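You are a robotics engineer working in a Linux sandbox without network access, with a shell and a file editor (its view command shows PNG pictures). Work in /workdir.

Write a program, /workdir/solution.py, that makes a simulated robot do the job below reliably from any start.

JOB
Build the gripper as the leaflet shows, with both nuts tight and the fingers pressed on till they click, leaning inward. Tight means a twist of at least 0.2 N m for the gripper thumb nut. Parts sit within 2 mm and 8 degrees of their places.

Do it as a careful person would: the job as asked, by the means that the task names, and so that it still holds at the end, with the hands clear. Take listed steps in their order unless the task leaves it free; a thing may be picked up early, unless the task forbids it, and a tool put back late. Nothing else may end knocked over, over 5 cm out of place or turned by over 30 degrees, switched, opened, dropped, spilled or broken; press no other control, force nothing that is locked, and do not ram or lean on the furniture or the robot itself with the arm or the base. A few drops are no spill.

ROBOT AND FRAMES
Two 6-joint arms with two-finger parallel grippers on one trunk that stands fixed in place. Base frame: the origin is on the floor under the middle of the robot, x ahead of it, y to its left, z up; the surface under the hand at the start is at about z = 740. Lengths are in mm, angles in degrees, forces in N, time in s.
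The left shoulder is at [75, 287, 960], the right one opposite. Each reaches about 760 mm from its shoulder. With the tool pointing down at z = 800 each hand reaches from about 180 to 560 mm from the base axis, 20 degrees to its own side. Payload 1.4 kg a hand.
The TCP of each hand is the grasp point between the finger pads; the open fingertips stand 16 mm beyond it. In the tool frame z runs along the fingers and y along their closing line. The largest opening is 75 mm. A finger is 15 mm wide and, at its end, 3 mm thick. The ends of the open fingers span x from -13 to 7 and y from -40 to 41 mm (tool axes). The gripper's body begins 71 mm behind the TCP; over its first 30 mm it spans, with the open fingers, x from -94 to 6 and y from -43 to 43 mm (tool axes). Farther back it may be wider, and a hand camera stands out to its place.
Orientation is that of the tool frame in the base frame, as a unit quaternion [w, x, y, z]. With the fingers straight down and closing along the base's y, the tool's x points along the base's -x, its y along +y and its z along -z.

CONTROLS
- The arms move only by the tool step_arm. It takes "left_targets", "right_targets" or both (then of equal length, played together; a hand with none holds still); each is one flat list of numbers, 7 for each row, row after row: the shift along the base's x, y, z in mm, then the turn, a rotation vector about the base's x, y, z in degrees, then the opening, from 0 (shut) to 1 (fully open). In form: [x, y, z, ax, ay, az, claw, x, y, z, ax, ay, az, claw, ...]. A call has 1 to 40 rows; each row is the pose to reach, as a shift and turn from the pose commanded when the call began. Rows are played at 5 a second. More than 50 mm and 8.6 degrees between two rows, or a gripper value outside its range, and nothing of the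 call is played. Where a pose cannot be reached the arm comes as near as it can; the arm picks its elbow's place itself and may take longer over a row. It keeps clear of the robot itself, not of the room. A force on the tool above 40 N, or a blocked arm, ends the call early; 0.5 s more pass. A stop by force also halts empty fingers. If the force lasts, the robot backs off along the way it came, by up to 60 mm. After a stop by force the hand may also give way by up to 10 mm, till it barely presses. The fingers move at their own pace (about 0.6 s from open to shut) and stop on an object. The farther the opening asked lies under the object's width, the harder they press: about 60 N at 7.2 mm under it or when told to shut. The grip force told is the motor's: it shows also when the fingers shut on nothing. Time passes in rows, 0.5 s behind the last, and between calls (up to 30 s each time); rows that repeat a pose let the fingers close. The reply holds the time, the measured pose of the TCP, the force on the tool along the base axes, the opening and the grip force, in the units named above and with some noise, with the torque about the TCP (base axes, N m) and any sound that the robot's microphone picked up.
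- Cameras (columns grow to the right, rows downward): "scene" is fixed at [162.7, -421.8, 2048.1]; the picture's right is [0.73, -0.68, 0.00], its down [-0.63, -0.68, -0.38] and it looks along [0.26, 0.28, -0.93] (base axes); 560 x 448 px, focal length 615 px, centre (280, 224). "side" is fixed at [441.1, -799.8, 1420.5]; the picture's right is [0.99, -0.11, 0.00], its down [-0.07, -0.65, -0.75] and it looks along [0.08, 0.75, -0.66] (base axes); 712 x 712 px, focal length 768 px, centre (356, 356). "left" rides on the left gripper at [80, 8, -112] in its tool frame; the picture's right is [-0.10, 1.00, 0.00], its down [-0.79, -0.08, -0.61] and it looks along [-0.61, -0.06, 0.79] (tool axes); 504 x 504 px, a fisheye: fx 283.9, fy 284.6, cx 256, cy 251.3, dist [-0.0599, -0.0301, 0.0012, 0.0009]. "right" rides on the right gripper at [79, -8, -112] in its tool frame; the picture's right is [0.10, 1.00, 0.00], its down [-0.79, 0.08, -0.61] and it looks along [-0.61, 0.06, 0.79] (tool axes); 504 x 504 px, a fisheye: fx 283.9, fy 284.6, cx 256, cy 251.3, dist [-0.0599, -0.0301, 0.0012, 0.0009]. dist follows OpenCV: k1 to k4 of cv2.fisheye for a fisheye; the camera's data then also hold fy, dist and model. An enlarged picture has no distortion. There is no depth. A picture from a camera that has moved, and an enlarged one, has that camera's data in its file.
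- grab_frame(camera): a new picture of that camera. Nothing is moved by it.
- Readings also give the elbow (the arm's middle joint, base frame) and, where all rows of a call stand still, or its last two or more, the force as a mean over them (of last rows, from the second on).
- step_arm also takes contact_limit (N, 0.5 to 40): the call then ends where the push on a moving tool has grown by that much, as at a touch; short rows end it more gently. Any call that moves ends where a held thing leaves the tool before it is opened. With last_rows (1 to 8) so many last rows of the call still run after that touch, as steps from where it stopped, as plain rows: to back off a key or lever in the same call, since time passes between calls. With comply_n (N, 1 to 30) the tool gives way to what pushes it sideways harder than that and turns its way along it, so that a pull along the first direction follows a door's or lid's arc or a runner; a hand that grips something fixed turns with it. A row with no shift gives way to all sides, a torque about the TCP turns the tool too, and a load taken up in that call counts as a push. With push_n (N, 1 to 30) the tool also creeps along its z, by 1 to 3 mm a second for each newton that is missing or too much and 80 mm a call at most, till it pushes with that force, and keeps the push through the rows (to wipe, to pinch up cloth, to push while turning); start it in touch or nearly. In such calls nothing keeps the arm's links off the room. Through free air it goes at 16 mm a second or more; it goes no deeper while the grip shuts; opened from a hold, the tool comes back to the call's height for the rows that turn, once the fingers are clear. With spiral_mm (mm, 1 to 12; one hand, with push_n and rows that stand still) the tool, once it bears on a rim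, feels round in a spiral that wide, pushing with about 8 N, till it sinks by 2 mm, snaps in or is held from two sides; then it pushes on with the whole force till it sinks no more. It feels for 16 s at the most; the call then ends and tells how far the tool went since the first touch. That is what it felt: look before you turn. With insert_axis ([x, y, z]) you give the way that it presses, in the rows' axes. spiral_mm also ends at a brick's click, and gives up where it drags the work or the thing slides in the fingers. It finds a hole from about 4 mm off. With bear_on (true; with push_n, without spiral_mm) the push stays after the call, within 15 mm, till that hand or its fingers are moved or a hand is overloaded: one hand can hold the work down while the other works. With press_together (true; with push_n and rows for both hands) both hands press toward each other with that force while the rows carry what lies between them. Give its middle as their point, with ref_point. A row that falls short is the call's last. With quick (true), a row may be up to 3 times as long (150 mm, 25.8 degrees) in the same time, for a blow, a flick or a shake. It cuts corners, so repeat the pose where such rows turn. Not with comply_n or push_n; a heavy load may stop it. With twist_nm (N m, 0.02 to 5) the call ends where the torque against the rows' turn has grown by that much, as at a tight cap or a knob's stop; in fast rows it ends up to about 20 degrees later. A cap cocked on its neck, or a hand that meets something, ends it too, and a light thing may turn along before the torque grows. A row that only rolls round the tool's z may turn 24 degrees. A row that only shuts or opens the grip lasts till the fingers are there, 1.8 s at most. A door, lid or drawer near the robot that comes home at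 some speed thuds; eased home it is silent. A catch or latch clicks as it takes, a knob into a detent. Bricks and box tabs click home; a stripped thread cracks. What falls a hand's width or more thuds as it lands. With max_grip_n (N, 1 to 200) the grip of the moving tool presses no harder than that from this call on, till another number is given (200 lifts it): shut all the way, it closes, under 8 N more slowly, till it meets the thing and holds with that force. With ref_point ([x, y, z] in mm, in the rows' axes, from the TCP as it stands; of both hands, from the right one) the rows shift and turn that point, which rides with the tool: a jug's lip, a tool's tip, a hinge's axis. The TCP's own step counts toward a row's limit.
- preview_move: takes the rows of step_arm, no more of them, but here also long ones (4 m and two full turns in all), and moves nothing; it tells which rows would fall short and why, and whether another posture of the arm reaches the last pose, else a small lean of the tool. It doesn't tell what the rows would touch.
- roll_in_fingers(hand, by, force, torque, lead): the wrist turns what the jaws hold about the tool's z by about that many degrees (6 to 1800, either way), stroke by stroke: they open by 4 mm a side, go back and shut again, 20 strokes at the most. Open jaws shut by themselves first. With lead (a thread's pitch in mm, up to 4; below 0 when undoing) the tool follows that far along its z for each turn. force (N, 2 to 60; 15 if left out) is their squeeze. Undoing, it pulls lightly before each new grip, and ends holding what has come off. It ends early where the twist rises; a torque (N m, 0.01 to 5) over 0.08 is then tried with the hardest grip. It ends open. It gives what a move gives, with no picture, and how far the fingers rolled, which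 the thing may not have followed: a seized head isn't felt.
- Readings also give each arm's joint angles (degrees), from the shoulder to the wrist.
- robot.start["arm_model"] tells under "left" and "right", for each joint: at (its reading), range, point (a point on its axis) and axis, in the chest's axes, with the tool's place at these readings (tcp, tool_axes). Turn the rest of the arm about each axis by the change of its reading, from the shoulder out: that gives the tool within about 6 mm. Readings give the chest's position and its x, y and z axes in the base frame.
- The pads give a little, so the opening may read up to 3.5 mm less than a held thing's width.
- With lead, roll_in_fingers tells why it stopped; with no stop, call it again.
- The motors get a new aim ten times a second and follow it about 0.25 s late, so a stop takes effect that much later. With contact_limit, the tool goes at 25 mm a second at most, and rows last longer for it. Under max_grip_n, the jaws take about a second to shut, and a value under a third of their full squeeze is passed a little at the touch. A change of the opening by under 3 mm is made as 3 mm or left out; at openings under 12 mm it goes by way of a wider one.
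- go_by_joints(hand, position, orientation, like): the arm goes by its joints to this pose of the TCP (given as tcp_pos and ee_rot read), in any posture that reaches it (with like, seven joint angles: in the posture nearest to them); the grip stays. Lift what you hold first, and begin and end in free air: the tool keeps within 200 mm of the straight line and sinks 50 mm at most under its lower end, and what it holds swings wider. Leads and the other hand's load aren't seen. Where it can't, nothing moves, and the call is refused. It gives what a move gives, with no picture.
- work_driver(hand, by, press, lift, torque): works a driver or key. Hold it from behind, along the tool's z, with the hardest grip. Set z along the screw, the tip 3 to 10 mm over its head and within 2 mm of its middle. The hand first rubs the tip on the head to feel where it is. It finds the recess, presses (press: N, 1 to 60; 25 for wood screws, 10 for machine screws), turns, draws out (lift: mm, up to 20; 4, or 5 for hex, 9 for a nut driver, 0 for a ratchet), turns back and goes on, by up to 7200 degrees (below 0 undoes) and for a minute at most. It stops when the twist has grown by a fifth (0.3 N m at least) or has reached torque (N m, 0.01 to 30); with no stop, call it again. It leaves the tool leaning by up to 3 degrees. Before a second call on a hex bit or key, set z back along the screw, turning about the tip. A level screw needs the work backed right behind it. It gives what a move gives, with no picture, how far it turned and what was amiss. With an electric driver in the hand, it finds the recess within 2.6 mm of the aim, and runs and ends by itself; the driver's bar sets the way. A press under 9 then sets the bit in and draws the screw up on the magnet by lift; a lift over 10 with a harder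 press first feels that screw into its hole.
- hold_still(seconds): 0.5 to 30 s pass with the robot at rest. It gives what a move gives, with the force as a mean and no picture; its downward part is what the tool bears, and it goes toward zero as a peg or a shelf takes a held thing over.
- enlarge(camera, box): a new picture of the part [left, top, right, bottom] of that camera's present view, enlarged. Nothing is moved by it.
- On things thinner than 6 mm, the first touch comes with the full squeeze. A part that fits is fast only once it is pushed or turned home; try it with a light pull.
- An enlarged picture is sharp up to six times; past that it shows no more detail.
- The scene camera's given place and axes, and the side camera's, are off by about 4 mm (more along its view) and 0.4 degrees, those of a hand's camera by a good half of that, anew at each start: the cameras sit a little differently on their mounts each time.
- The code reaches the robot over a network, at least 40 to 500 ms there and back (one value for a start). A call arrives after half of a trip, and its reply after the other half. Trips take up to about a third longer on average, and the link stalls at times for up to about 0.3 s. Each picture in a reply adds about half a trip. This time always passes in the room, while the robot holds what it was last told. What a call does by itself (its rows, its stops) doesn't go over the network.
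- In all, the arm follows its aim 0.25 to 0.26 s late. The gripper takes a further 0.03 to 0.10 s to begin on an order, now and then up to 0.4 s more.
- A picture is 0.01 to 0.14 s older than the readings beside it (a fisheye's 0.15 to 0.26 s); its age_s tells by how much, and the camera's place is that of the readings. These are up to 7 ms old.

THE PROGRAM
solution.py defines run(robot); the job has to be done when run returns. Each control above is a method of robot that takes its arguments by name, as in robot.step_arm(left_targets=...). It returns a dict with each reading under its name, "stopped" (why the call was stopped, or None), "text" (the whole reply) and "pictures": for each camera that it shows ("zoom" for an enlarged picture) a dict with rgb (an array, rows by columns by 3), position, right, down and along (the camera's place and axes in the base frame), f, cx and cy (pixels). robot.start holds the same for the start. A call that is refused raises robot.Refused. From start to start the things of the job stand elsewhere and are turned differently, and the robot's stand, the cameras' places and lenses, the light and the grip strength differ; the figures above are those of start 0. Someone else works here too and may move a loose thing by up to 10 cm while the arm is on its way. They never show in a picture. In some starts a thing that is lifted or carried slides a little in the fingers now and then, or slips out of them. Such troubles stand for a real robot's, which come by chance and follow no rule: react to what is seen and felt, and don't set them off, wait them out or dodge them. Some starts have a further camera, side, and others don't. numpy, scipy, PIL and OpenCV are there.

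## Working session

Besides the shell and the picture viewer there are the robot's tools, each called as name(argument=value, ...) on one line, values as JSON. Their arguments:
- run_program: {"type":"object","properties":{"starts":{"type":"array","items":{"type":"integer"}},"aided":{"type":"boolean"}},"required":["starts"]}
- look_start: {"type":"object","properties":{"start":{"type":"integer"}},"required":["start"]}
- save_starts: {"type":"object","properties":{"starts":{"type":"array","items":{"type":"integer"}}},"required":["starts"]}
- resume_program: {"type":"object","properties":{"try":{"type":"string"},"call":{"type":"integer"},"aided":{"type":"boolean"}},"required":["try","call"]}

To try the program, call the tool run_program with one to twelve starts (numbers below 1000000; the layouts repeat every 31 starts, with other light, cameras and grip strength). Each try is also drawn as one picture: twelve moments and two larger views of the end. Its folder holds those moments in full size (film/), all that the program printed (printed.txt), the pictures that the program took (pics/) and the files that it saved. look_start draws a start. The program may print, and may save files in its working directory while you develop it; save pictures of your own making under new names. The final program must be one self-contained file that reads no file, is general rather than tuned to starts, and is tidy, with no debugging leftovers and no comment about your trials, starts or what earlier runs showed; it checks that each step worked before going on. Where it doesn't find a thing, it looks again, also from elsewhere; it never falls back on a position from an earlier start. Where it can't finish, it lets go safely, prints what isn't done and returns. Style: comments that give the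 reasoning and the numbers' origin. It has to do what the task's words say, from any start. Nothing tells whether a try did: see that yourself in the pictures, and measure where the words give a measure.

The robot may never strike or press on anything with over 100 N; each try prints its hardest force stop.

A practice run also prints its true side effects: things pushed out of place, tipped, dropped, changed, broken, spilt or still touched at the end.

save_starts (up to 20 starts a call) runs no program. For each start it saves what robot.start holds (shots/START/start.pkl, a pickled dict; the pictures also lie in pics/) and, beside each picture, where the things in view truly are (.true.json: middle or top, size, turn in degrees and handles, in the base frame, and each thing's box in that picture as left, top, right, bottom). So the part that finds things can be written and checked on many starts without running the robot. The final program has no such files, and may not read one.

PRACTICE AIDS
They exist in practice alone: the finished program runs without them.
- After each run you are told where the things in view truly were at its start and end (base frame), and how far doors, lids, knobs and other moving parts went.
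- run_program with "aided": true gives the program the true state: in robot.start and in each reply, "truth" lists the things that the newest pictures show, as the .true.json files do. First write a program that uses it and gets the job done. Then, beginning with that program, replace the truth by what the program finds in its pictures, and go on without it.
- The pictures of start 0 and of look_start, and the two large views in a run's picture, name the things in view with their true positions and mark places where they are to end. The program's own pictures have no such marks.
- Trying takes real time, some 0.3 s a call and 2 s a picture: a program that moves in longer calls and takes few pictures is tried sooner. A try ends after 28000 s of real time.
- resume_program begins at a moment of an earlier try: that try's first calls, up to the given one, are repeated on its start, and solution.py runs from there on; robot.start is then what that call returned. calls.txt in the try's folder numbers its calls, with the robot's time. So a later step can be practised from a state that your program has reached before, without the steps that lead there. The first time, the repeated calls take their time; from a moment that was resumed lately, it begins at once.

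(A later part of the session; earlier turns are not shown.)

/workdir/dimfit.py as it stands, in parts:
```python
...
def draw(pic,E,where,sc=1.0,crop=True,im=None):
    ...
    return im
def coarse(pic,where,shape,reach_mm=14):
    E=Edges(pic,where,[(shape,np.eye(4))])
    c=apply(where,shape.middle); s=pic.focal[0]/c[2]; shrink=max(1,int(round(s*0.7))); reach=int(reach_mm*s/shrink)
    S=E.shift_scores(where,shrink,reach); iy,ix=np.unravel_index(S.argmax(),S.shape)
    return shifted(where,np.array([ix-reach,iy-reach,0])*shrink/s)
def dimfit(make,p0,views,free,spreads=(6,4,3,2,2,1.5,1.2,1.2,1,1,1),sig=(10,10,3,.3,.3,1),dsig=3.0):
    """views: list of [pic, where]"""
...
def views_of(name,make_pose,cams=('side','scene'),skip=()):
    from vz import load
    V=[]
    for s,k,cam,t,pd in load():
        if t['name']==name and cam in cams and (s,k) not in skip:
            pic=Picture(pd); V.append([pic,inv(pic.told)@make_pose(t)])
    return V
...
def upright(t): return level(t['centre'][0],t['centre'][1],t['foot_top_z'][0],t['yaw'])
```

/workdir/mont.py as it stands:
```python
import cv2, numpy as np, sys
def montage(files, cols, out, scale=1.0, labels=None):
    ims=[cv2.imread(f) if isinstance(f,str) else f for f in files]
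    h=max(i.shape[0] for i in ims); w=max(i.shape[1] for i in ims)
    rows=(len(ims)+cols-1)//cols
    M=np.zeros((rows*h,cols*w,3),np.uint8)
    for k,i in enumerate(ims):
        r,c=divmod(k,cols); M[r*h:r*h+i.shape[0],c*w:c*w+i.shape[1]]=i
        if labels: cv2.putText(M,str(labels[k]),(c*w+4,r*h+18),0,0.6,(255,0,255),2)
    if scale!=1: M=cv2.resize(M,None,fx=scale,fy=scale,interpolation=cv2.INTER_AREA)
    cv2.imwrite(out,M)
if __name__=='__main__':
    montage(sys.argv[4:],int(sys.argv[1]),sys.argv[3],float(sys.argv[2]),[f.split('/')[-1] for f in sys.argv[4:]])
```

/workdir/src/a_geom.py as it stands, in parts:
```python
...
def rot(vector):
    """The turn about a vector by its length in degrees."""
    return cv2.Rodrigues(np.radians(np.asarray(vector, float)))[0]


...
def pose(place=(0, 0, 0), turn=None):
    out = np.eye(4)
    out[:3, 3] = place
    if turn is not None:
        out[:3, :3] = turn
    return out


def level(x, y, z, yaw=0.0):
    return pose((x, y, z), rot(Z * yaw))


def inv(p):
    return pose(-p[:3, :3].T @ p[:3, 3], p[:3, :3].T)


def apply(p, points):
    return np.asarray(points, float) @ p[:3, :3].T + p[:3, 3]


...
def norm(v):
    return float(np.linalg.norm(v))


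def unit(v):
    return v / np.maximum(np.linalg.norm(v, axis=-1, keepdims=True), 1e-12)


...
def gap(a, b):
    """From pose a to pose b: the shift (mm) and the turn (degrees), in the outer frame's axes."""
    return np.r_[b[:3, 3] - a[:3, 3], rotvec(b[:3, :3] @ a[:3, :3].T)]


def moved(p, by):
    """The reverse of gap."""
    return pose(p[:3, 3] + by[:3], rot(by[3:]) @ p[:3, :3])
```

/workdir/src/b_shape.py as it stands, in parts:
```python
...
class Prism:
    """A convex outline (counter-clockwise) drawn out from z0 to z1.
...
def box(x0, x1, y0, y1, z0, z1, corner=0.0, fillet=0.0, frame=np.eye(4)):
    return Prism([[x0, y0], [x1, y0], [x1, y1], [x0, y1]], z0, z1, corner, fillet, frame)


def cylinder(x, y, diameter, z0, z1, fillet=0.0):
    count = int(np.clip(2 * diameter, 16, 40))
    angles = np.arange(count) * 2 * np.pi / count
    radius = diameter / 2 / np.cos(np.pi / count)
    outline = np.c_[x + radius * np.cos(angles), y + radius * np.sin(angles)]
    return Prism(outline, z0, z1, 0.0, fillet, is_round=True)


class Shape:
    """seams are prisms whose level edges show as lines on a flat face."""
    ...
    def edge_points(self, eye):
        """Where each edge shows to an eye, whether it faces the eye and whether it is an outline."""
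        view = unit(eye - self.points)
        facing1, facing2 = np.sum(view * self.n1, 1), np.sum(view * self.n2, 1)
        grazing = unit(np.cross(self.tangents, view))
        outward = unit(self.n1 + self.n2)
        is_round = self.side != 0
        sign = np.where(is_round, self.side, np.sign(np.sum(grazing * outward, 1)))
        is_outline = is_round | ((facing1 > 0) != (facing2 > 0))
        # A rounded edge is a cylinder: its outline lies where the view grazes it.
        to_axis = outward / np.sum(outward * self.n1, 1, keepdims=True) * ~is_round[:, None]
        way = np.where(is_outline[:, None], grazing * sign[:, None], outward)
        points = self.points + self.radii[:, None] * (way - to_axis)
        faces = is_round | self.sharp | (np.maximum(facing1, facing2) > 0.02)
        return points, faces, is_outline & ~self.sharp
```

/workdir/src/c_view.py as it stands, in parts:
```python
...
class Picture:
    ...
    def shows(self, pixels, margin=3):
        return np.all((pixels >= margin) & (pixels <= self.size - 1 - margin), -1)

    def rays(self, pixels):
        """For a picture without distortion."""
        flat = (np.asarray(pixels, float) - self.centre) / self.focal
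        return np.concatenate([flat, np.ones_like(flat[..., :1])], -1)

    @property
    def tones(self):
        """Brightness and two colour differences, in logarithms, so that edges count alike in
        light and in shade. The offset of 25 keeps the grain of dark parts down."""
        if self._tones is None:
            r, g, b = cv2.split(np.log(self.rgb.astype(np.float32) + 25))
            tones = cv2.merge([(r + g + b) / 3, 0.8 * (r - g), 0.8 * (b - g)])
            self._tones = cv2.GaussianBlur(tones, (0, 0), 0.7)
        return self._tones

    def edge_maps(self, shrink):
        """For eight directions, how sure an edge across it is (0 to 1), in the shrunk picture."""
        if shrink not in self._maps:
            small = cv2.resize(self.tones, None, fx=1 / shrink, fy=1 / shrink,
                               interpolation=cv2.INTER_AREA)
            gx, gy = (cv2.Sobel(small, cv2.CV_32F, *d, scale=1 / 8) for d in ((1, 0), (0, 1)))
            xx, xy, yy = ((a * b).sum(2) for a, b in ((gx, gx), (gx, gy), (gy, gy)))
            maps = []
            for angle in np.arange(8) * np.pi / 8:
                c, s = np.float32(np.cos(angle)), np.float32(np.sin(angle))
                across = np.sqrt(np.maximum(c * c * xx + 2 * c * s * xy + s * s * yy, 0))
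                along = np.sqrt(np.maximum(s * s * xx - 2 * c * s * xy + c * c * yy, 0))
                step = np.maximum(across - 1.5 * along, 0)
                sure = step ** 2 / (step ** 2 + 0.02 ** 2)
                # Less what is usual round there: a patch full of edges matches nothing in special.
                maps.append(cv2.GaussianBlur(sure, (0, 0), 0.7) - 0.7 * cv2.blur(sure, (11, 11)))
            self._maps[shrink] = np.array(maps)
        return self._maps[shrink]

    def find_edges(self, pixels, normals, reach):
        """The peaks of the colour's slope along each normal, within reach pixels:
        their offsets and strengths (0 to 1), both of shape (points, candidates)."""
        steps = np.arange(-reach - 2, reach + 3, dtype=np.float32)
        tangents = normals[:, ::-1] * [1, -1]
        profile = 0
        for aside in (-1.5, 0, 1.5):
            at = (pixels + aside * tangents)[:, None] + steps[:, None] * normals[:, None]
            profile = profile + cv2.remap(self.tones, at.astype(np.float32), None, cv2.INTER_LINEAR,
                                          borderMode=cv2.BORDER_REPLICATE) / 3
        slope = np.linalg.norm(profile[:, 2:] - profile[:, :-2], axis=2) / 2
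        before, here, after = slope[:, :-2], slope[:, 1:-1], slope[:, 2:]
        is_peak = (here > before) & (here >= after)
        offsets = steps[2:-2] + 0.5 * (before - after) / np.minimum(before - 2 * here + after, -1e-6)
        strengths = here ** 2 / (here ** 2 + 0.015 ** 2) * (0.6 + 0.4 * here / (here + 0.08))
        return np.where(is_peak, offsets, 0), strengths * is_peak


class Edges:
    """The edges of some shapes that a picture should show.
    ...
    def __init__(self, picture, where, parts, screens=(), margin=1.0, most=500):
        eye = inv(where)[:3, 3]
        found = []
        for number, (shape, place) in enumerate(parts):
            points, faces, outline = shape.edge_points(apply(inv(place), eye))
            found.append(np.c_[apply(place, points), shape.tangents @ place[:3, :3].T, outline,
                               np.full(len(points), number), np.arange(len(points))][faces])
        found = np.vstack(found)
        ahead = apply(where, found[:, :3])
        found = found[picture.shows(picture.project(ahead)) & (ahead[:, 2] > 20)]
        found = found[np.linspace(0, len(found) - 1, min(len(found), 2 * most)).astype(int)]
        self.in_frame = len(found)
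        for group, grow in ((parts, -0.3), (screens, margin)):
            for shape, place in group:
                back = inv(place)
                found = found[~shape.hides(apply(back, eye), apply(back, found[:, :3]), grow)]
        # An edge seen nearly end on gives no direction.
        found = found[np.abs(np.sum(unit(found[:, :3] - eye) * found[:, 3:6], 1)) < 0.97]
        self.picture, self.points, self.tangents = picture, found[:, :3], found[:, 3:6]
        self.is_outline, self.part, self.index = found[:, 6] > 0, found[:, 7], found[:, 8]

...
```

View /workdir/pics/m.png

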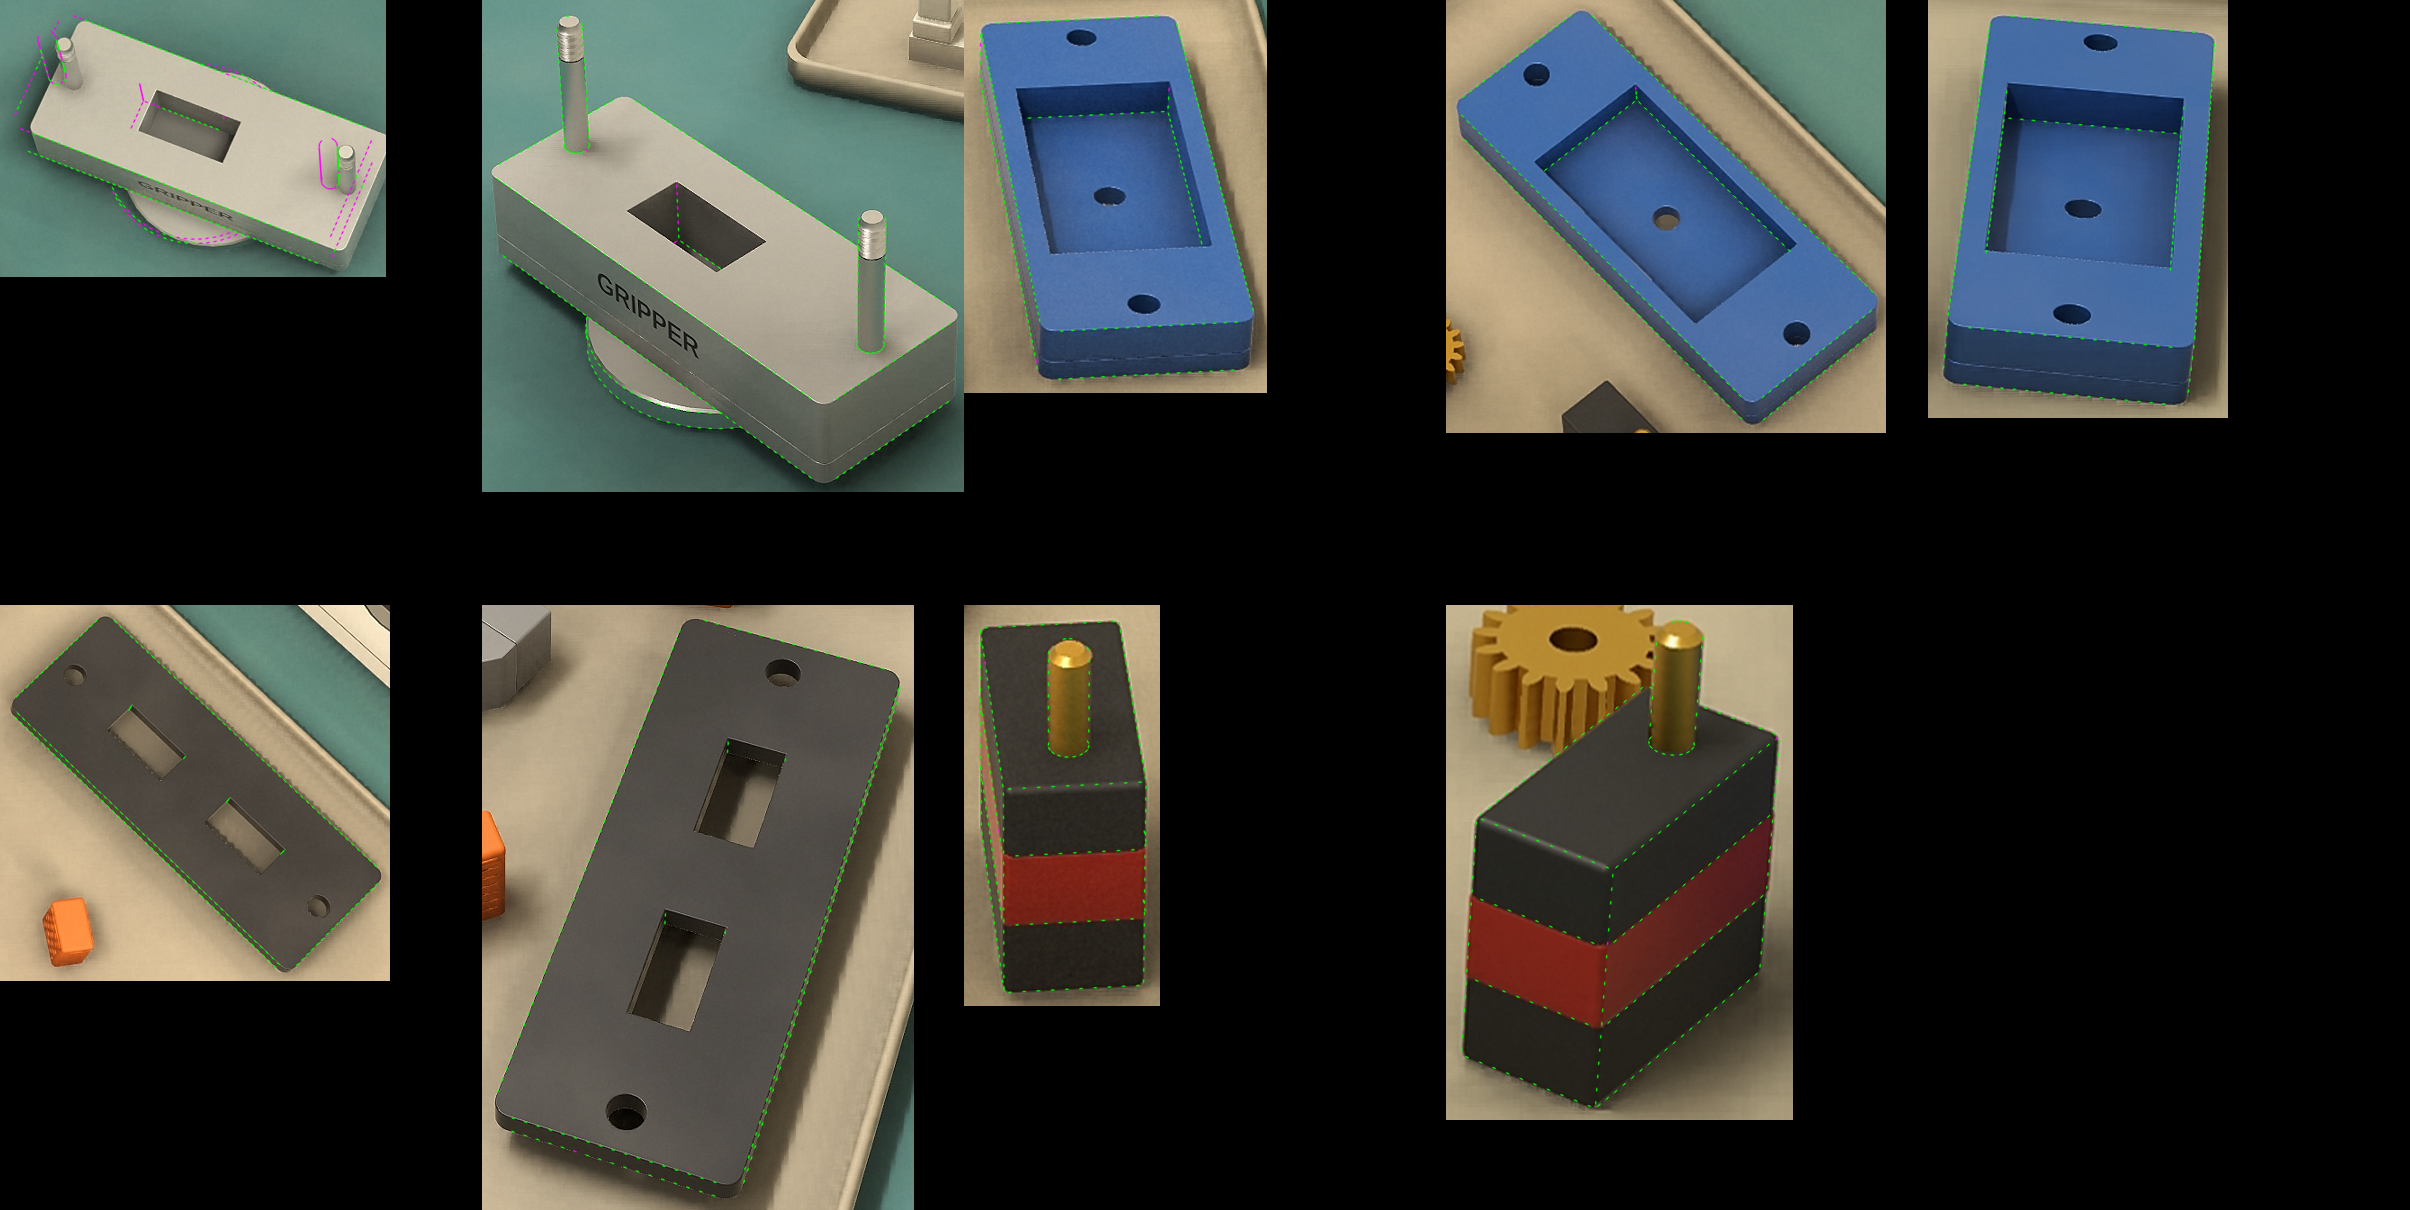

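```bash
cd /workdir; python3 - <<'EOF'
import re
s=open('src/c_view.py').read()
old=s[s.index('    @property\n    def tones'):s.index('    def edge_maps')]
new='''    @property
    def tones(self):
        """Brightness and two colour differences. The offset of 25 keeps the grain of dark parts
        down where a slope is taken as a share of the brightness."""
        if self._tones is None:
            r, g, b = cv2.split(self.rgb.astype(np.float32))
            tones = cv2.merge([(r + g + b) / 3 + 25, 0.8 * (r - g), 0.8 * (b - g)])
            self._tones = cv2.GaussianBlur(tones, (0, 0), 0.7)
        return self._tones

'''
s=s.replace(old,new)
s=s.replace('''            xx, xy, yy = ((a * b).sum(2) for a, b in ((gx, gx), (gx, gy), (gy, gy)))
''','''            xx, xy, yy = ((a * b).sum(2) / small[..., 0] ** 2
                          for a, b in ((gx, gx), (gx, gy), (gy, gy)))
''')
s=s.replace('''        strengths = here ** 2''','''        here = here / profile[:, 2:-2, 0]
        strengths = here ** 2''')
open('src/c_view.py','w').write(s)
EOF
sed -i 's/reach_mm=14/reach_mm=24/' dimfit.py
cat > dims1.py <<'EOF'
from dimfit import *
def body(p):
    return Shape([box(-p['L'],p['L'],-p['W'],p['W'],p['zb'],p['zt'],p['cr'],0.3), cylinder(0,0,p['fd'],p['z0'],p['fh'],0.8), 
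       cylinder(-p['sx'],0,p['sd'],p['zt'],p['sh'],1.6),cylinder(p['sx'],0,p['sd'],p['zt'],p['sh'],1.6)],
       [box(p['p0'],p['p1'],-p['pw'],p['pw'],p['pz'],p['zt'])],pitch=3)
V=views_of('gripper body',upright,skip=[(0,16),(3,16),(11,16)])
p0=dict(L=76,W=29,zb=8,zt=40,cr=4,fd=84,fh=7.9,sx=66,sd=8,sh=88,p0=-30.4,p1=10.4,pw=10.4,pz=16,z0=0)
p,sh=dimfit(body,p0,V,[k for k in p0 if k not in('L','zt')],spreads=(4,4,3,2,2,1.5,1.2,1.2,1,1,1))
def frame(p):
    h=p['h']
    return Shape([box(-76,76,-p['W'],p['W'],0,h,4,0.3)],[box(-p['pl'],p['pl'],-p['pw'],p['pw'],p['pz'],h),cylinder(-p['sx'],0,p['d'],0,h),cylinder(p['sx'],0,p['d'],0,h),cylinder(0,0,p['dc'],0,p['pz'])],pitch=3)
V=views_of('guide frame',upright)
p0=dict(W=29,h=16.5,pl=41,pw=22.5,pz=6,sx=66,d=9,dc=9)
p,sh=dimfit(frame,p0,V,list(p0),spreads=(4,4,3,2,2,1.5,1.2,1.2,1,1,1))
def cover(p):
    h=p['h']
    return Shape([box(-76,76,-p['W'],p['W'],0,h,4,0.3)],[box(p['s0'],p['s1'],-p['pw'],p['pw'],0,h),box(-p['s1'],-p['s0'],-p['pw'],p['pw'],0,h),cylinder(-p['sx'],0,p['d'],0,h),cylinder(p['sx'],0,p['d'],0,h)],pitch=3)
V=views_of('slotted cover',upright)
p0=dict(W=29,h=6,s0=12,s1=41,pw=7.5,sx=66,d=9)
p,sh=dimfit(cover,p0,V,list(p0),spreads=(4,4,3,2,2,1.5,1.2,1.2,1,1,1))
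def servo(p):
    return Shape([box(-p['L'],p['L'],-p['W'],p['W'],0,p['h'],p['r'],p['r']),cylinder(p['sx'],0,p['d'],p['h'],p['sh'],1.5)],seams=[box(-20.1,20.1,-10.1,10.1,p['b0'],p['b1'],1)])
V=views_of('servo motor',upright)
p0=dict(L=20,W=10,h=36,r=1.0,sx=10,d=6,sh=52,b0=12,b1=24)
p,sh=dimfit(servo,p0,V,[k for k in p0 if k!='r'],sig=(10,10,2,.3,.3,1))
EOF
python3 dims1.py
cat > dims2.py <<'EOF'
from dimfit import *
import dimfit as D
ims=[]
def add(V,sh,idx,sc):
    for i in idx: ims.append(draw(V[i][0],Edges(V[i][0],V[i][1],[(sh,np.eye(4))],most=2000),V[i][1],sc))
sig=(10,10,2,.3,.3,1)
# slider: origin under the post's middle
def slider(p):
    teeth=[Prism([[x-p['tw'],p['yr']+.01],[x-p['tt'],p['yt']],[x+p['tt'],p['yt']],[x+p['tw'],p['yr']+.01]],0,p['h']) for x in p['t0']-4.712*np.arange(9)]
    return Shape([box(p['x0'],p['x1'],p['y0'],p['yr']+.1,0,p['h']),box(p['xe'],p['x1'],p['yr'],p['y1'],0,p['h']),box(-p['cx'],p['cx'],-p['cy'],p['cy'],p['h'],p['ch'],.8,.8),box(-p['px'],p['px'],-p['py'],p['py'],p['ch'],p['ph'],1,1)]+teeth,pitch=1.5)
V=views_of('toothed slider',lambda t: upright(t)@level(22,-7.5,0),cams=('side',))
p0=dict(x0=-7,x1=7,y0=-7.5,yr=14,y1=22,xe=-51,h=10,cx=7,cy=7,ch=18,px=5,py=6,ph=31,t0=-9.5,yt=10.6,tw=1.8,tt=.6)
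p,sh=dimfit(slider,p0,V,list(p0),sig=sig,spreads=(6,5,4,4,3,3,2,2,1.5,1.2,1.2,1,1,1))
add(V,sh,[0,3,4],1.5)
FR=pose(turn=np.c_[X,Z,-Y])
def finger(p):
    w=p['w']
    return Shape([box(-p['bx'],p['bx'],-w,w,0,p['z1'],.5,.3),
       Prism([[-p['bx'],p['z1']],[p['bx'],p['z1']],[p['xo'],p['z3']],[p['xi'],p['z3']],[p['xi'],p['z2']]],-w,w,0,.3,FR),
       box(p['t0'],p['t1'],-p['tw'],p['tw'],p['z3'],p['h'],1,1)],seams=[box(-p['bx'],p['bx'],-w,w,p['zs'],p['zs']+1e-3)],pitch=1.5)
def fpose(t):
    c=np.array(t['centre']); off=pose([2.5,0,-28.5])
    if t['tilt']==0: return level(c[0],c[1],772.5,t['yaw'])@off
    sgn=1 if (t['yaw'] in (22.,52.)) else 1
    return level(*c,t['yaw'])@pose(turn=rot(X*90*sgn))@off
V=views_of('gripper finger',fpose,cams=('side',))
p0=dict(w=10,bx=9,z1=21,z2=33,z3=38,xo=-2,xi=-14,t0=-11,t1=-5,tw=7,h=57,zs=17)
p,sh=dimfit(finger,p0,V,list(p0),sig=sig,spreads=(8,6,5,4,4,3,3,2,2,1.5,1.2,1.2,1,1,1))
add(V,sh,[0,1,2,5,6],1.2)
montage(ims,4,'pics/m.png')
EOF
python3 dims2.py
```

```text
W=29.01(0.02) zb=8.15(0.05) cr=4.36(0.38) fd=83.77(0.09) fh=7.25(0.07) sx=65.96(0.03) sd=7.82(0.03) sh=88.34(0.17) p0=-30.38(0.06) p1=10.43(0.06) pw=10.39(0.03) pz=16.21(0.11) z0=0.45(0.08) q [0.75 0.8  0.79 0.75 0.82]
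W=28.98(0.02) h=16.35(0.06) pl=41.03(0.03) pw=22.43(0.02) pz=5.91(0.07) sx=65.98(0.05) d=8.68(0.05) dc=8.91(0.08) q [0.81 0.84 0.81 0.84 0.8  0.83 0.85 0.84]
W=29.02(0.02) h=5.63(0.04) s0=11.94(0.03) s1=41.56(0.03) pw=7.48(0.01) sx=66.04(0.03) d=8.90(0.03) q [0.75 0.74 0.72 0.69 0.77 0.74 0.79 0.74]
L=20.03(0.07) W=10.08(0.02) h=35.54(0.09) sx=10.00(0.09) d=5.69(0.06) sh=52.14(0.15) b0=12.45(0.08) b1=24.32(0.09) q [0.77 0.76 0.74 0.72]
x0=-7.09(0.06) x1=6.85(0.05) y0=-7.94(0.03) yr=13.09(0.03) y1=21.88(0.03) xe=-51.09(0.09) h=9.94(0.03) cx=6.58(0.04) cy=6.98(0.02) ch=17.65(0.06) px=5.38(0.03) py=5.96(0.02) ph=30.70(0.06) t0=-9.66(0.06) yt=10.42(0.03) tw=1.65(0.02) tt=0.44(0.02) q [0.5  0.32 0.56 0.6  0.62 0.63 0.65 0.64]
w=9.93(0.02) bx=8.89(0.02) z1=19.98(0.05) z2=29.79(0.11) z3=35.92(0.06) xo=-2.15(0.03) xi=-13.90(0.04) t0=-10.90(0.04) t1=-4.99(0.04) tw=6.94(0.02) h=56.94(0.09) zs=14.16(0.04) q [0.55 0.59 0.59 0.65 0.53 0.62 0.61 0.61]
```

View /workdir/pics/m.png

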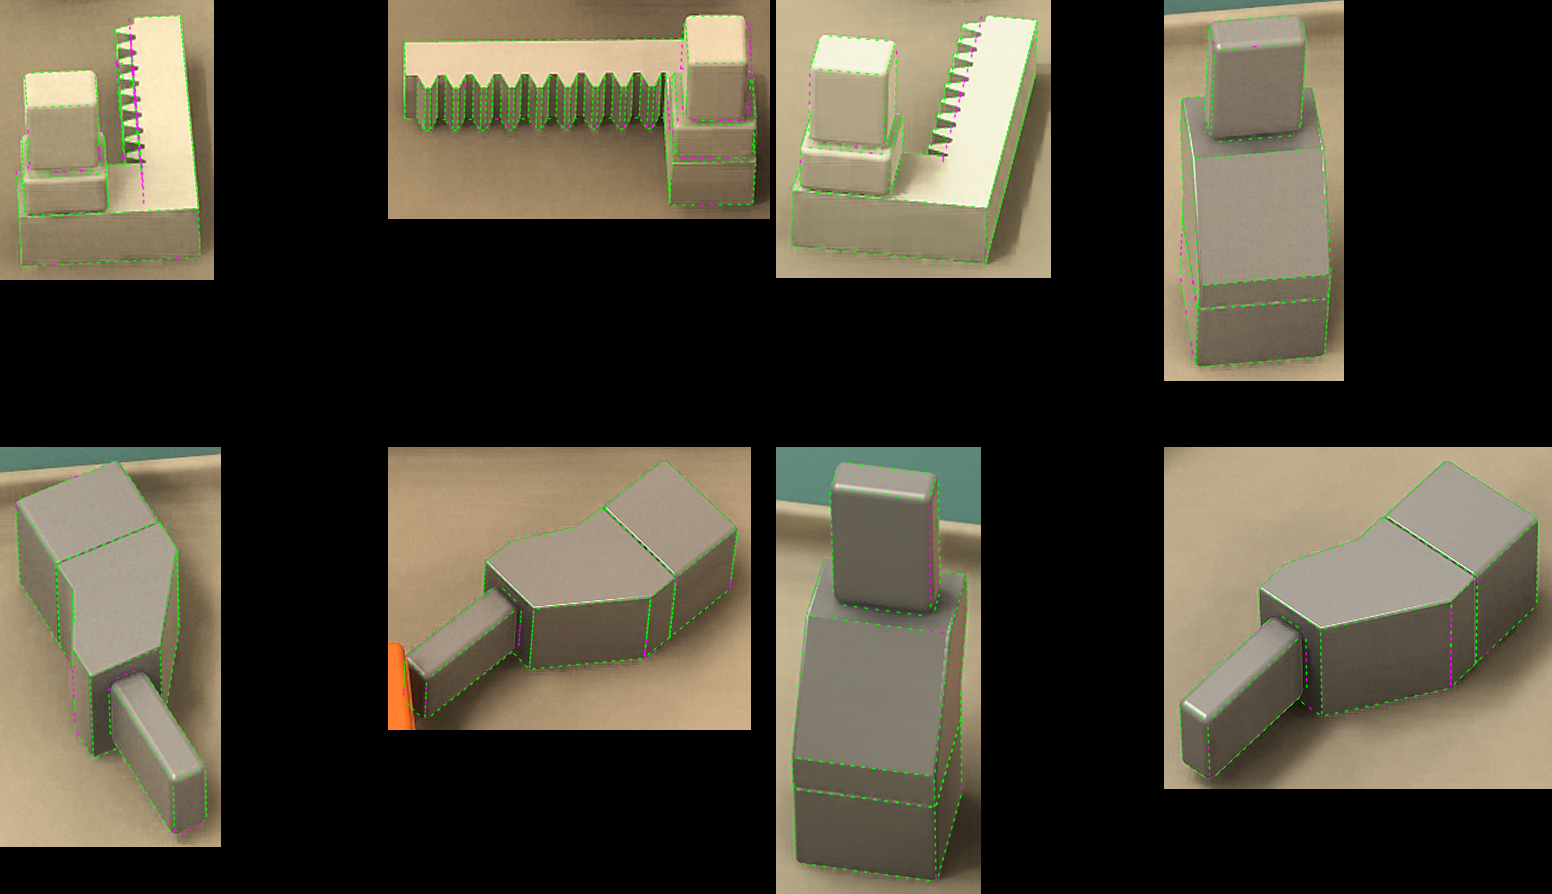

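```bash
cd /workdir; cat > dims3.py <<'EOF'
from dimfit import *
ims=[]
def add(V,sh,idx,sc):
    for i in idx: ims.append(draw(V[i][0],Edges(V[i][0],V[i][1],[(sh,np.eye(4))],most=2000),V[i][1],sc))
sig=(10,10,2,.3,.3,1); sp=(4,3,3,2,2,1.5,1.2,1.2,1,1,1)
def spacer(p): return Shape([cylinder(0,0,p['D'],0,p['h'],.5)],[cylinder(0,0,p['d'],0,p['h']-.6),cylinder(0,0,p['d2'],p['h']-.6,p['h'])])
V=views_of('brass spacer',upright); p0=dict(D=16,h=12,d=8.8,d2=10.2)
p,sh=dimfit(spacer,p0,V,list(p0),sig=sig,spreads=sp); add(V,sh,[0,5],3)
def nut(p): return Shape([cylinder(0,0,p['D'],p['z0'],p['h'],0),cylinder(0,0,14,0,p['z0'])],[cylinder(0,0,p['d'],5,p['h']-.7),cylinder(0,0,p['d2'],p['h']-.7,p['h'])])
V=views_of('gripper thumb nut',upright); p0=dict(D=26,h=14,z0=4,d=8.8,d2=10.2)
p,sh=dimfit(nut,p0,V,['D','z0','d','d2'],sig=sig,spreads=sp); add(V,sh,[0,5],2)
def tip(p): return Shape([box(-p['x'],p['x'],-p['y'],p['y'],0,p['h'],1.5,1.2)],pitch=1.5)
V=views_of('rubber fingertip',upright); p0=dict(x=6.5,y=10.5,h=26)
p,sh=dimfit(tip,p0,V,list(p0),sig=sig,spreads=sp); add(V,sh,[1,4],2)
def pinion(p):
    teeth=[Prism([[p['r0']-.6,-p['w0']],[p['r1'],-p['w1']],[p['r1'],p['w1']],[p['r0']-.6,p['w0']]],0,p['h'],frame=level(0,0,0,22.5*k+p['ph'])) for k in range(16)]
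    return Shape([cylinder(0,0,2*p['r0'],0,p['h'])]+teeth,[cylinder(0,0,p['d'],0,p['h'])])
V=views_of('brass pinion',upright); p0=dict(r0=10.1,r1=13.5,w0=1.5,w1=.45,h=10,d=6.3,ph=0)
p,sh=dimfit(pinion,p0,V,list(p0),sig=sig,spreads=sp[2:]); add(V,sh,[0,3],2.3)
montage(ims,4,'pics/m.png')
EOF
python3 dims3.py
```

```text
D=16.01(0.04) h=12.03(0.05) d=8.67(0.07) d2=8.54(0.05) q [0.76 0.74 0.76 0.74 0.73 0.74 0.76 0.76]
D=25.28(0.03) z0=4.10(0.05) d=8.81(0.04) d2=8.63(0.03) q [0.66 0.62 0.71 0.71 0.68 0.67 0.69 0.67]
x=6.53(0.03) y=10.38(0.04) h=26.73(0.30) q [0.84 0.83 0.84 0.76 0.79 0.64 0.81 0.85]
r0=10.12(0.05) r1=13.36(0.03) w0=1.56(0.04) w1=0.52(0.02) h=9.96(0.05) d=6.20(0.09) ph=0.06(0.50) q [0.77 0.78 0.63 0.78]
```

View /workdir/pics/m.png

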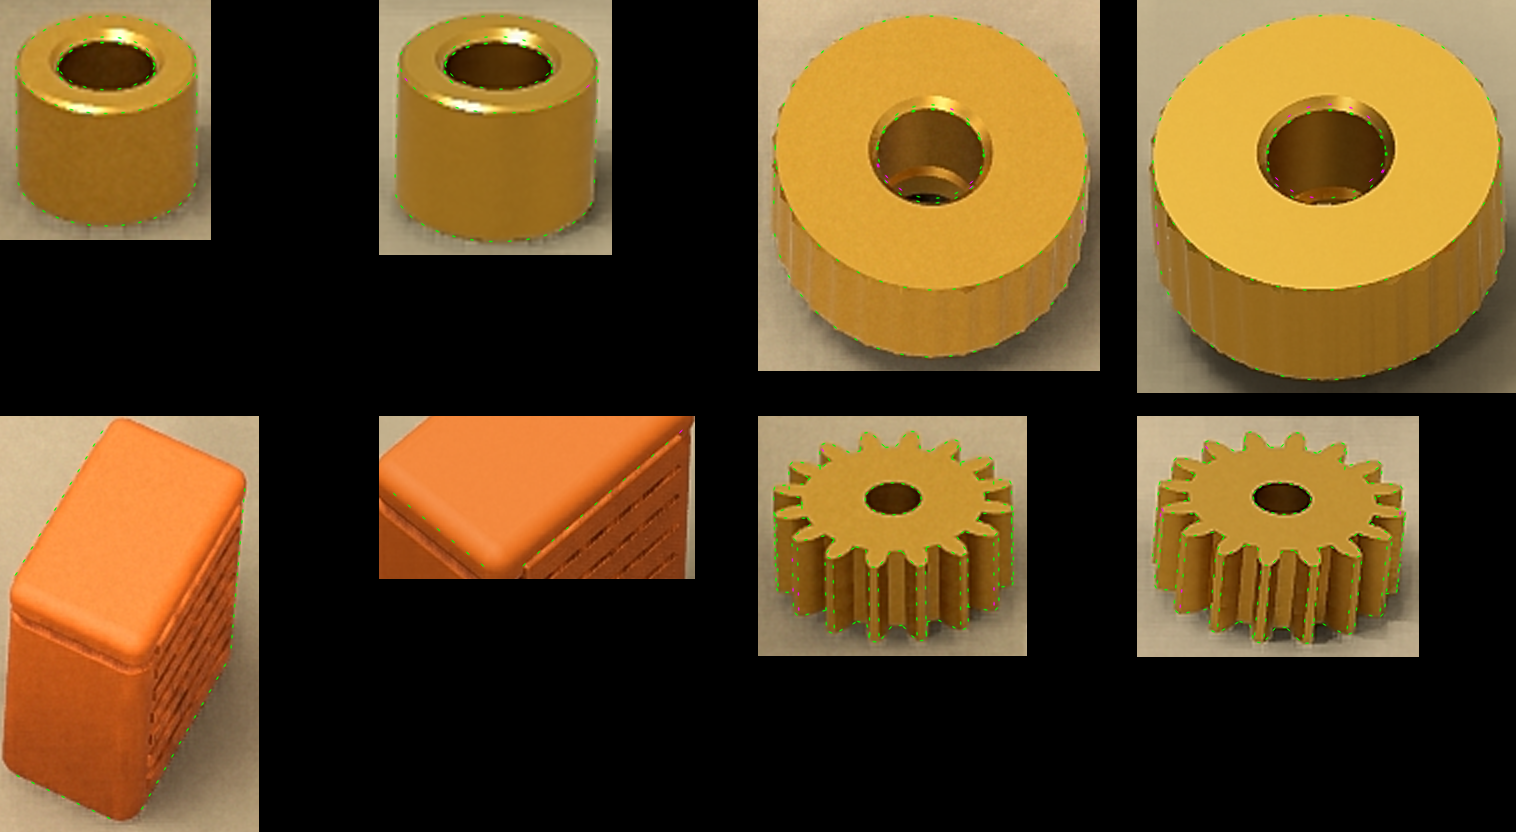

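```bash
cd /workdir; python3 - <<'EOF'
s=open('src/b_shape.py').read()
s=s.replace('''        return points, faces, is_outline & ~self.sharp
''','''        return points, np.where(is_round[:, None], points, self.points), faces
''').replace('''"""Where each edge shows to an eye, whether it faces the eye and whether it is an outline."""''','''"""Where each edge shows to an eye, where it would if not rounded, and if it faces the eye."""''')
open('src/b_shape.py','w').write(s)
s=open('src/c_view.py').read()
s=s.replace('''            points, faces, outline = shape.edge_points(apply(inv(place), eye))
            found.append(np.c_[apply(place, points), shape.tangents @ place[:3, :3].T, outline,
                               np.full(len(points), number), np.arange(len(points))][faces])''','''            points, keen, faces = shape.edge_points(apply(inv(place), eye))
            found.append(np.c_[apply(place, points), shape.tangents @ place[:3, :3].T,
                               apply(place, keen), np.full(len(points), number),
                               np.arange(len(points))][faces])''')
s=s.replace("apply(back, found[:, :3]), grow)","apply(back, found[:, 6:9]), grow)")
s=s.replace("self.is_outline, self.part, self.index = found[:, 6] > 0, found[:, 7], found[:, 8]","self.part, self.index = found[:, 9], found[:, 10]")
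open('src/c_view.py','w').write(s)
EOF
cat > src/d_parts.py <<'EOF'
from c_view import *
# ---------------------------------------------------------------------------------------------
# The kit. Sizes in mm, measured by fitting these shapes to enlarged pictures of the parts.
# Each frame has z up as the part is built in, with its origin in the part's underside.
# ---------------------------------------------------------------------------------------------
STUD_X = 66.0
TOOTH_PITCH = np.pi * 1.5      # module 1.5: the pinion has 16 teeth and is 27 mm across


def plate(height, holes):
    """The guide frame and the cover share the body's outline and its two stud holes."""
    for_studs = [cylinder(x, 0, 8.8, 0, height) for x in (-STUD_X, STUD_X)]
    return Shape([box(-76, 76, -29, 29, 0, height, 4, 0.3)], holes + for_studs, pitch=3)


def slider():
    """Its origin lies under the post; the rack runs toward -x."""
    teeth = [Prism([[x - 1.7, 13.87], [x - 0.5, 10.5], [x + 0.5, 10.5], [x + 1.7, 13.87]], 0, 10)
             for x in -9.55 - TOOTH_PITCH * np.arange(9)]
    return Shape([box(-7, 7, -8, 13.87, 0, 10), box(-51, 7, 13.87, 22, 0, 10),
                  box(-6.6, 6.6, -7, 7, 10, 17.8, 0.8, 0.8),
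                  box(-5.4, 5.4, -6, 6, 17.8, 30.8, 1, 1)] + teeth, pitch=1.5)


def pinion():
    tooth = [[9.6, -1.55], [13.4, -0.52], [13.4, 0.52], [9.6, 1.55]]
    teeth = [Prism(tooth, 0, 10, frame=level(0, 0, 0, 22.5 * k)) for k in range(16)]
    return Shape([cylinder(0, 0, 20.25, 0, 10)] + teeth, [cylinder(0, 0, 6.3, 0, 10)], pitch=2.5)


def finger():
    """Its origin lies under the socket; it leans toward -x."""
    on_edge = pose(turn=np.c_[X, Z, -Y])
    bend = [[-9, 20], [9, 20], [-2, 36], [-14, 36], [-14, 30]]
    return Shape([box(-9, 9, -10, 10, 0, 20, 0.4, 0.3), Prism(bend, -10, 10, 0, 0.3, on_edge),
                  box(-11, -5, -7, 7, 36, 57, 1, 1)],
                 seams=[box(-9, 9, -10, 10, 14.1, 14.11)], pitch=1.5)


SHAPES = {
    "body": Shape([box(-76, 76, -29, 29, 8, 40, 4, 0.3), cylinder(0, 0, 83.8, 0.3, 7.3, 0.8)]
                  + [cylinder(x, 0, 7.85, 40, 88.3, 1.6) for x in (-STUD_X, STUD_X)],
                  [box(-30.4, 10.4, -10.4, 10.4, 16, 40)], pitch=3),
    "servo": Shape([box(-20, 20, -10, 10, 0, 35.7, 1, 1), cylinder(10, 0, 5.8, 35.7, 52, 1.5)],
                   seams=[box(-20.1, 20.1, -10.1, 10.1, 12.3, 24.2, 1)]),
    "spacer": Shape([cylinder(0, 0, 16, 0, 12, 0.5)], [cylinder(0, 0, 8.8, 0, 12)]),
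    "frame": plate(16.5, [box(-41, 41, -22.4, 22.4, 6, 16.5), cylinder(0, 0, 9, 0, 6)]),
    "pinion": pinion(),
    "slider": slider(),
    "cover": plate(5.8, [box(x, x + 29.6, -7.5, 7.5, 0, 5.8) for x in (-41.6, 12)]),
    "nut": Shape([cylinder(0, 0, 25.3, 4, 14), cylinder(0, 0, 14, 0, 4)],
                 [cylinder(0, 0, 9.6, 9, 14)]),
    "finger": finger(),
    "tip": Shape([box(-6.5, 6.5, -10.4, 10.4, 0, 26.2, 1.5, 1.2)], pitch=1.5),
    "tray": Shape([box(-120, 120, -125, 125, 0, 12, 10, 1)],
                  [box(-117, 117, -122, 122, 4, 12, 8)], pitch=6),
}


EOF
cat > src/e_kin.py <<'EOF'
from d_parts import *
# ---------------------------------------------------------------------------------------------
# The arm's kinematics, from robot.start["arm_model"]
# ---------------------------------------------------------------------------------------------
JOINTS = [0, 1, 3, 4, 5, 6]      # the third of the seven listed joints is fixed


class Chain:
    def __init__(self, start, hand):
        model = start["arm_model"][hand]
        chest = np.array(start["chest position"], float)
        self.at = np.array(model["at"], float)[JOINTS]
        self.limits = np.array(model["range"], float)[JOINTS]
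        self.points = np.array(model["point"], float)[JOINTS] + chest
        self.axes = unit(np.array(model["axis"], float)[JOINTS])
        turn = Rotation.from_matrix(np.array(model["tool_axes"]).T).as_matrix()
        self.tool = pose(model["tcp"] + chest, turn)
        self.shoulder = np.r_[self.points[0, :2], self.points[1, 2]]

    def links(self, q):
        """The tool's pose, and a point on each joint's axis and that axis."""
        turn, shift = np.eye(3), np.zeros(3)
        points, axes = np.empty((6, 3)), np.empty((6, 3))
        for j in range(6):
            points[j], axes[j] = turn @ self.points[j] + shift, turn @ self.axes[j]
            turn = turn @ rot(self.axes[j] * (q[j] - self.at[j]))
            shift = points[j] - turn @ self.points[j]
        return pose(shift, turn) @ self.tool, points, axes

    def forward(self, q):
        return self.links(q)[0]

    def jacobian(self, q):
        """The tool's pose, and its mm and degrees for each degree of a joint."""
        tool, points, axes = self.links(q)
        return tool, np.vstack([np.radians(np.cross(axes, tool[:3, 3] - points)).T, axes.T])

    def inverse(self, goal, q):
        """The joint angles near q that reach the goal, or None."""
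        q = np.array(q, float)
        weights = np.array([1, 1, 1, 4, 4, 4.0])
        for _ in range(25):
            tool, rates = self.jacobian(q)
            miss, rates = gap(tool, goal) * weights, rates * weights[:, None]
            if norm(miss) < 0.02:
                return q
            step = np.linalg.solve(rates.T @ rates + 0.002 * np.eye(6), rates.T @ miss)
            q += step * min(1.0, 25 / np.abs(step).max())
        return None


EOF
cat > devarm.py <<'EOF'
import sys; sys.path.insert(0,'/workdir/src')
from e_kin import *
def quat_pose(r,h):
    w,x,y,z=r[h+'_ee_rot']; return pose(r[h+'_tcp_pos'],Rotation.from_quat([x,y,z,w]).as_matrix())
def joints(ch,r,h):
    q0=np.array(r[h+'_joint angles'])[JOINTS]; T=quat_pose(r,h)
    tool,J=ch.jacobian(q0); w=1/np.array([.08,.08,.08,.04,.04,.04])
    A=np.vstack([J*w[:,None],np.eye(6)/0.04]); b=np.r_[gap(tool,T)*w,np.zeros(6)]
    return q0+np.linalg.lstsq(A,b,rcond=None)[0]
DOWN=np.c_[-X,Y,-Z]
def tool(p,yaw=0,tilt=0): return pose(p,rot(Z*yaw)@rot(-Y*tilt)@DOWN)
class DArm:
    def __init__(s,robot,h,log):
        s.robot,s.h,s.log=robot,h,log; s.ch=Chain(robot.start,h); s.r=robot.start
        s.q=joints(s.ch,s.r,h); s.qc=s.q.copy(); s.cmd=s.ch.forward(s.q); s.claw=1
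    def rows(s,Ts,tag='',claw=None,**k):
        if claw is not None: s.claw=claw
        for i in range(0,len(Ts),40):
            part=Ts[i:i+40]
            rows=[float(v) for T in part for v in np.r_[gap(s.cmd,T),s.claw]]
            s.r=s.robot.step_arm(**{s.h+'_targets':rows},**k)
            s.cmd=part[-1]; s.q=joints(s.ch,s.r,s.h); s.qc=s.ch.inverse(s.cmd,s.q)
        s.log.append(dict(h=s.h,tag=tag,q=s.q,qc=s.qc,r={k:v for k,v in s.r.items() if k not in('pictures','truth')}))
        return s.r
    def qrows(s,Q,tag='',**k): return s.rows([s.ch.forward(q) for q in Q],tag,**k)
    def line(s,T,v=35,w=7):
        g=gap(s.cmd,T); n=max(1,int(np.ceil(max(norm(g[:3])/v,norm(g[3:])/w))))
        return [moved(s.cmd,g*(i+1)/n) for i in range(n)]
    def go(s,T,tag='',v=35,**k): return s.rows(s.line(T,v),tag,**k)
    @property
    def T(s): return s.ch.forward(s.q)
EOF
cat > solution.py <<'EOF'
import sys; sys.path.insert(0,'/workdir')
from devarm import *
import pickle
def run(robot):
    log=[]; rng=np.random.default_rng(0)
    L=DArm(robot,'left',log); R=DArm(robot,'right',log)
    L.go(tool([260,430,980])); R.go(tool([260,-430,980]))
    A=R
    A.go(tool([380,0,900],30)); q0=A.qc.copy()
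    amp=np.array([.1,.1,.1,.2,.2,.2]); q=q0.copy()
    for sgn,n in((1,16),(-1,24),(1,16)):
        for i in range(n):
            q=q+sgn*amp; A.qrows([q],'ramp')
    for n in (1,3,8):
        for sgn in (1,-1,1,-1):
            A.qrows([q0+sgn*3*(i+1)/2 for i in range(2)],'away')
            A.qrows([q0+sgn*3*(1-(i+1)/n) for i in range(n)],'back%d'%n)
            A.qrows([q0],'wait')
    for a0,n,hold in ((1.5,12,1),(1.5,24,1),(1.0,12,2),(2.5,24,1)):
        for k in range(4):
            qq=q0+rng.normal(0,.3,6)
            A.qrows([qq+amp*10*a0*(1-i/n)*(-1)**i*(-1)**k for i in range(n) for _ in range(hold)]+[qq],'dither%g_%d_%d'%(a0,n,hold))
    pickle.dump(log,open('log.pkl','wb'))
EOF
```

```text
(no output)
```

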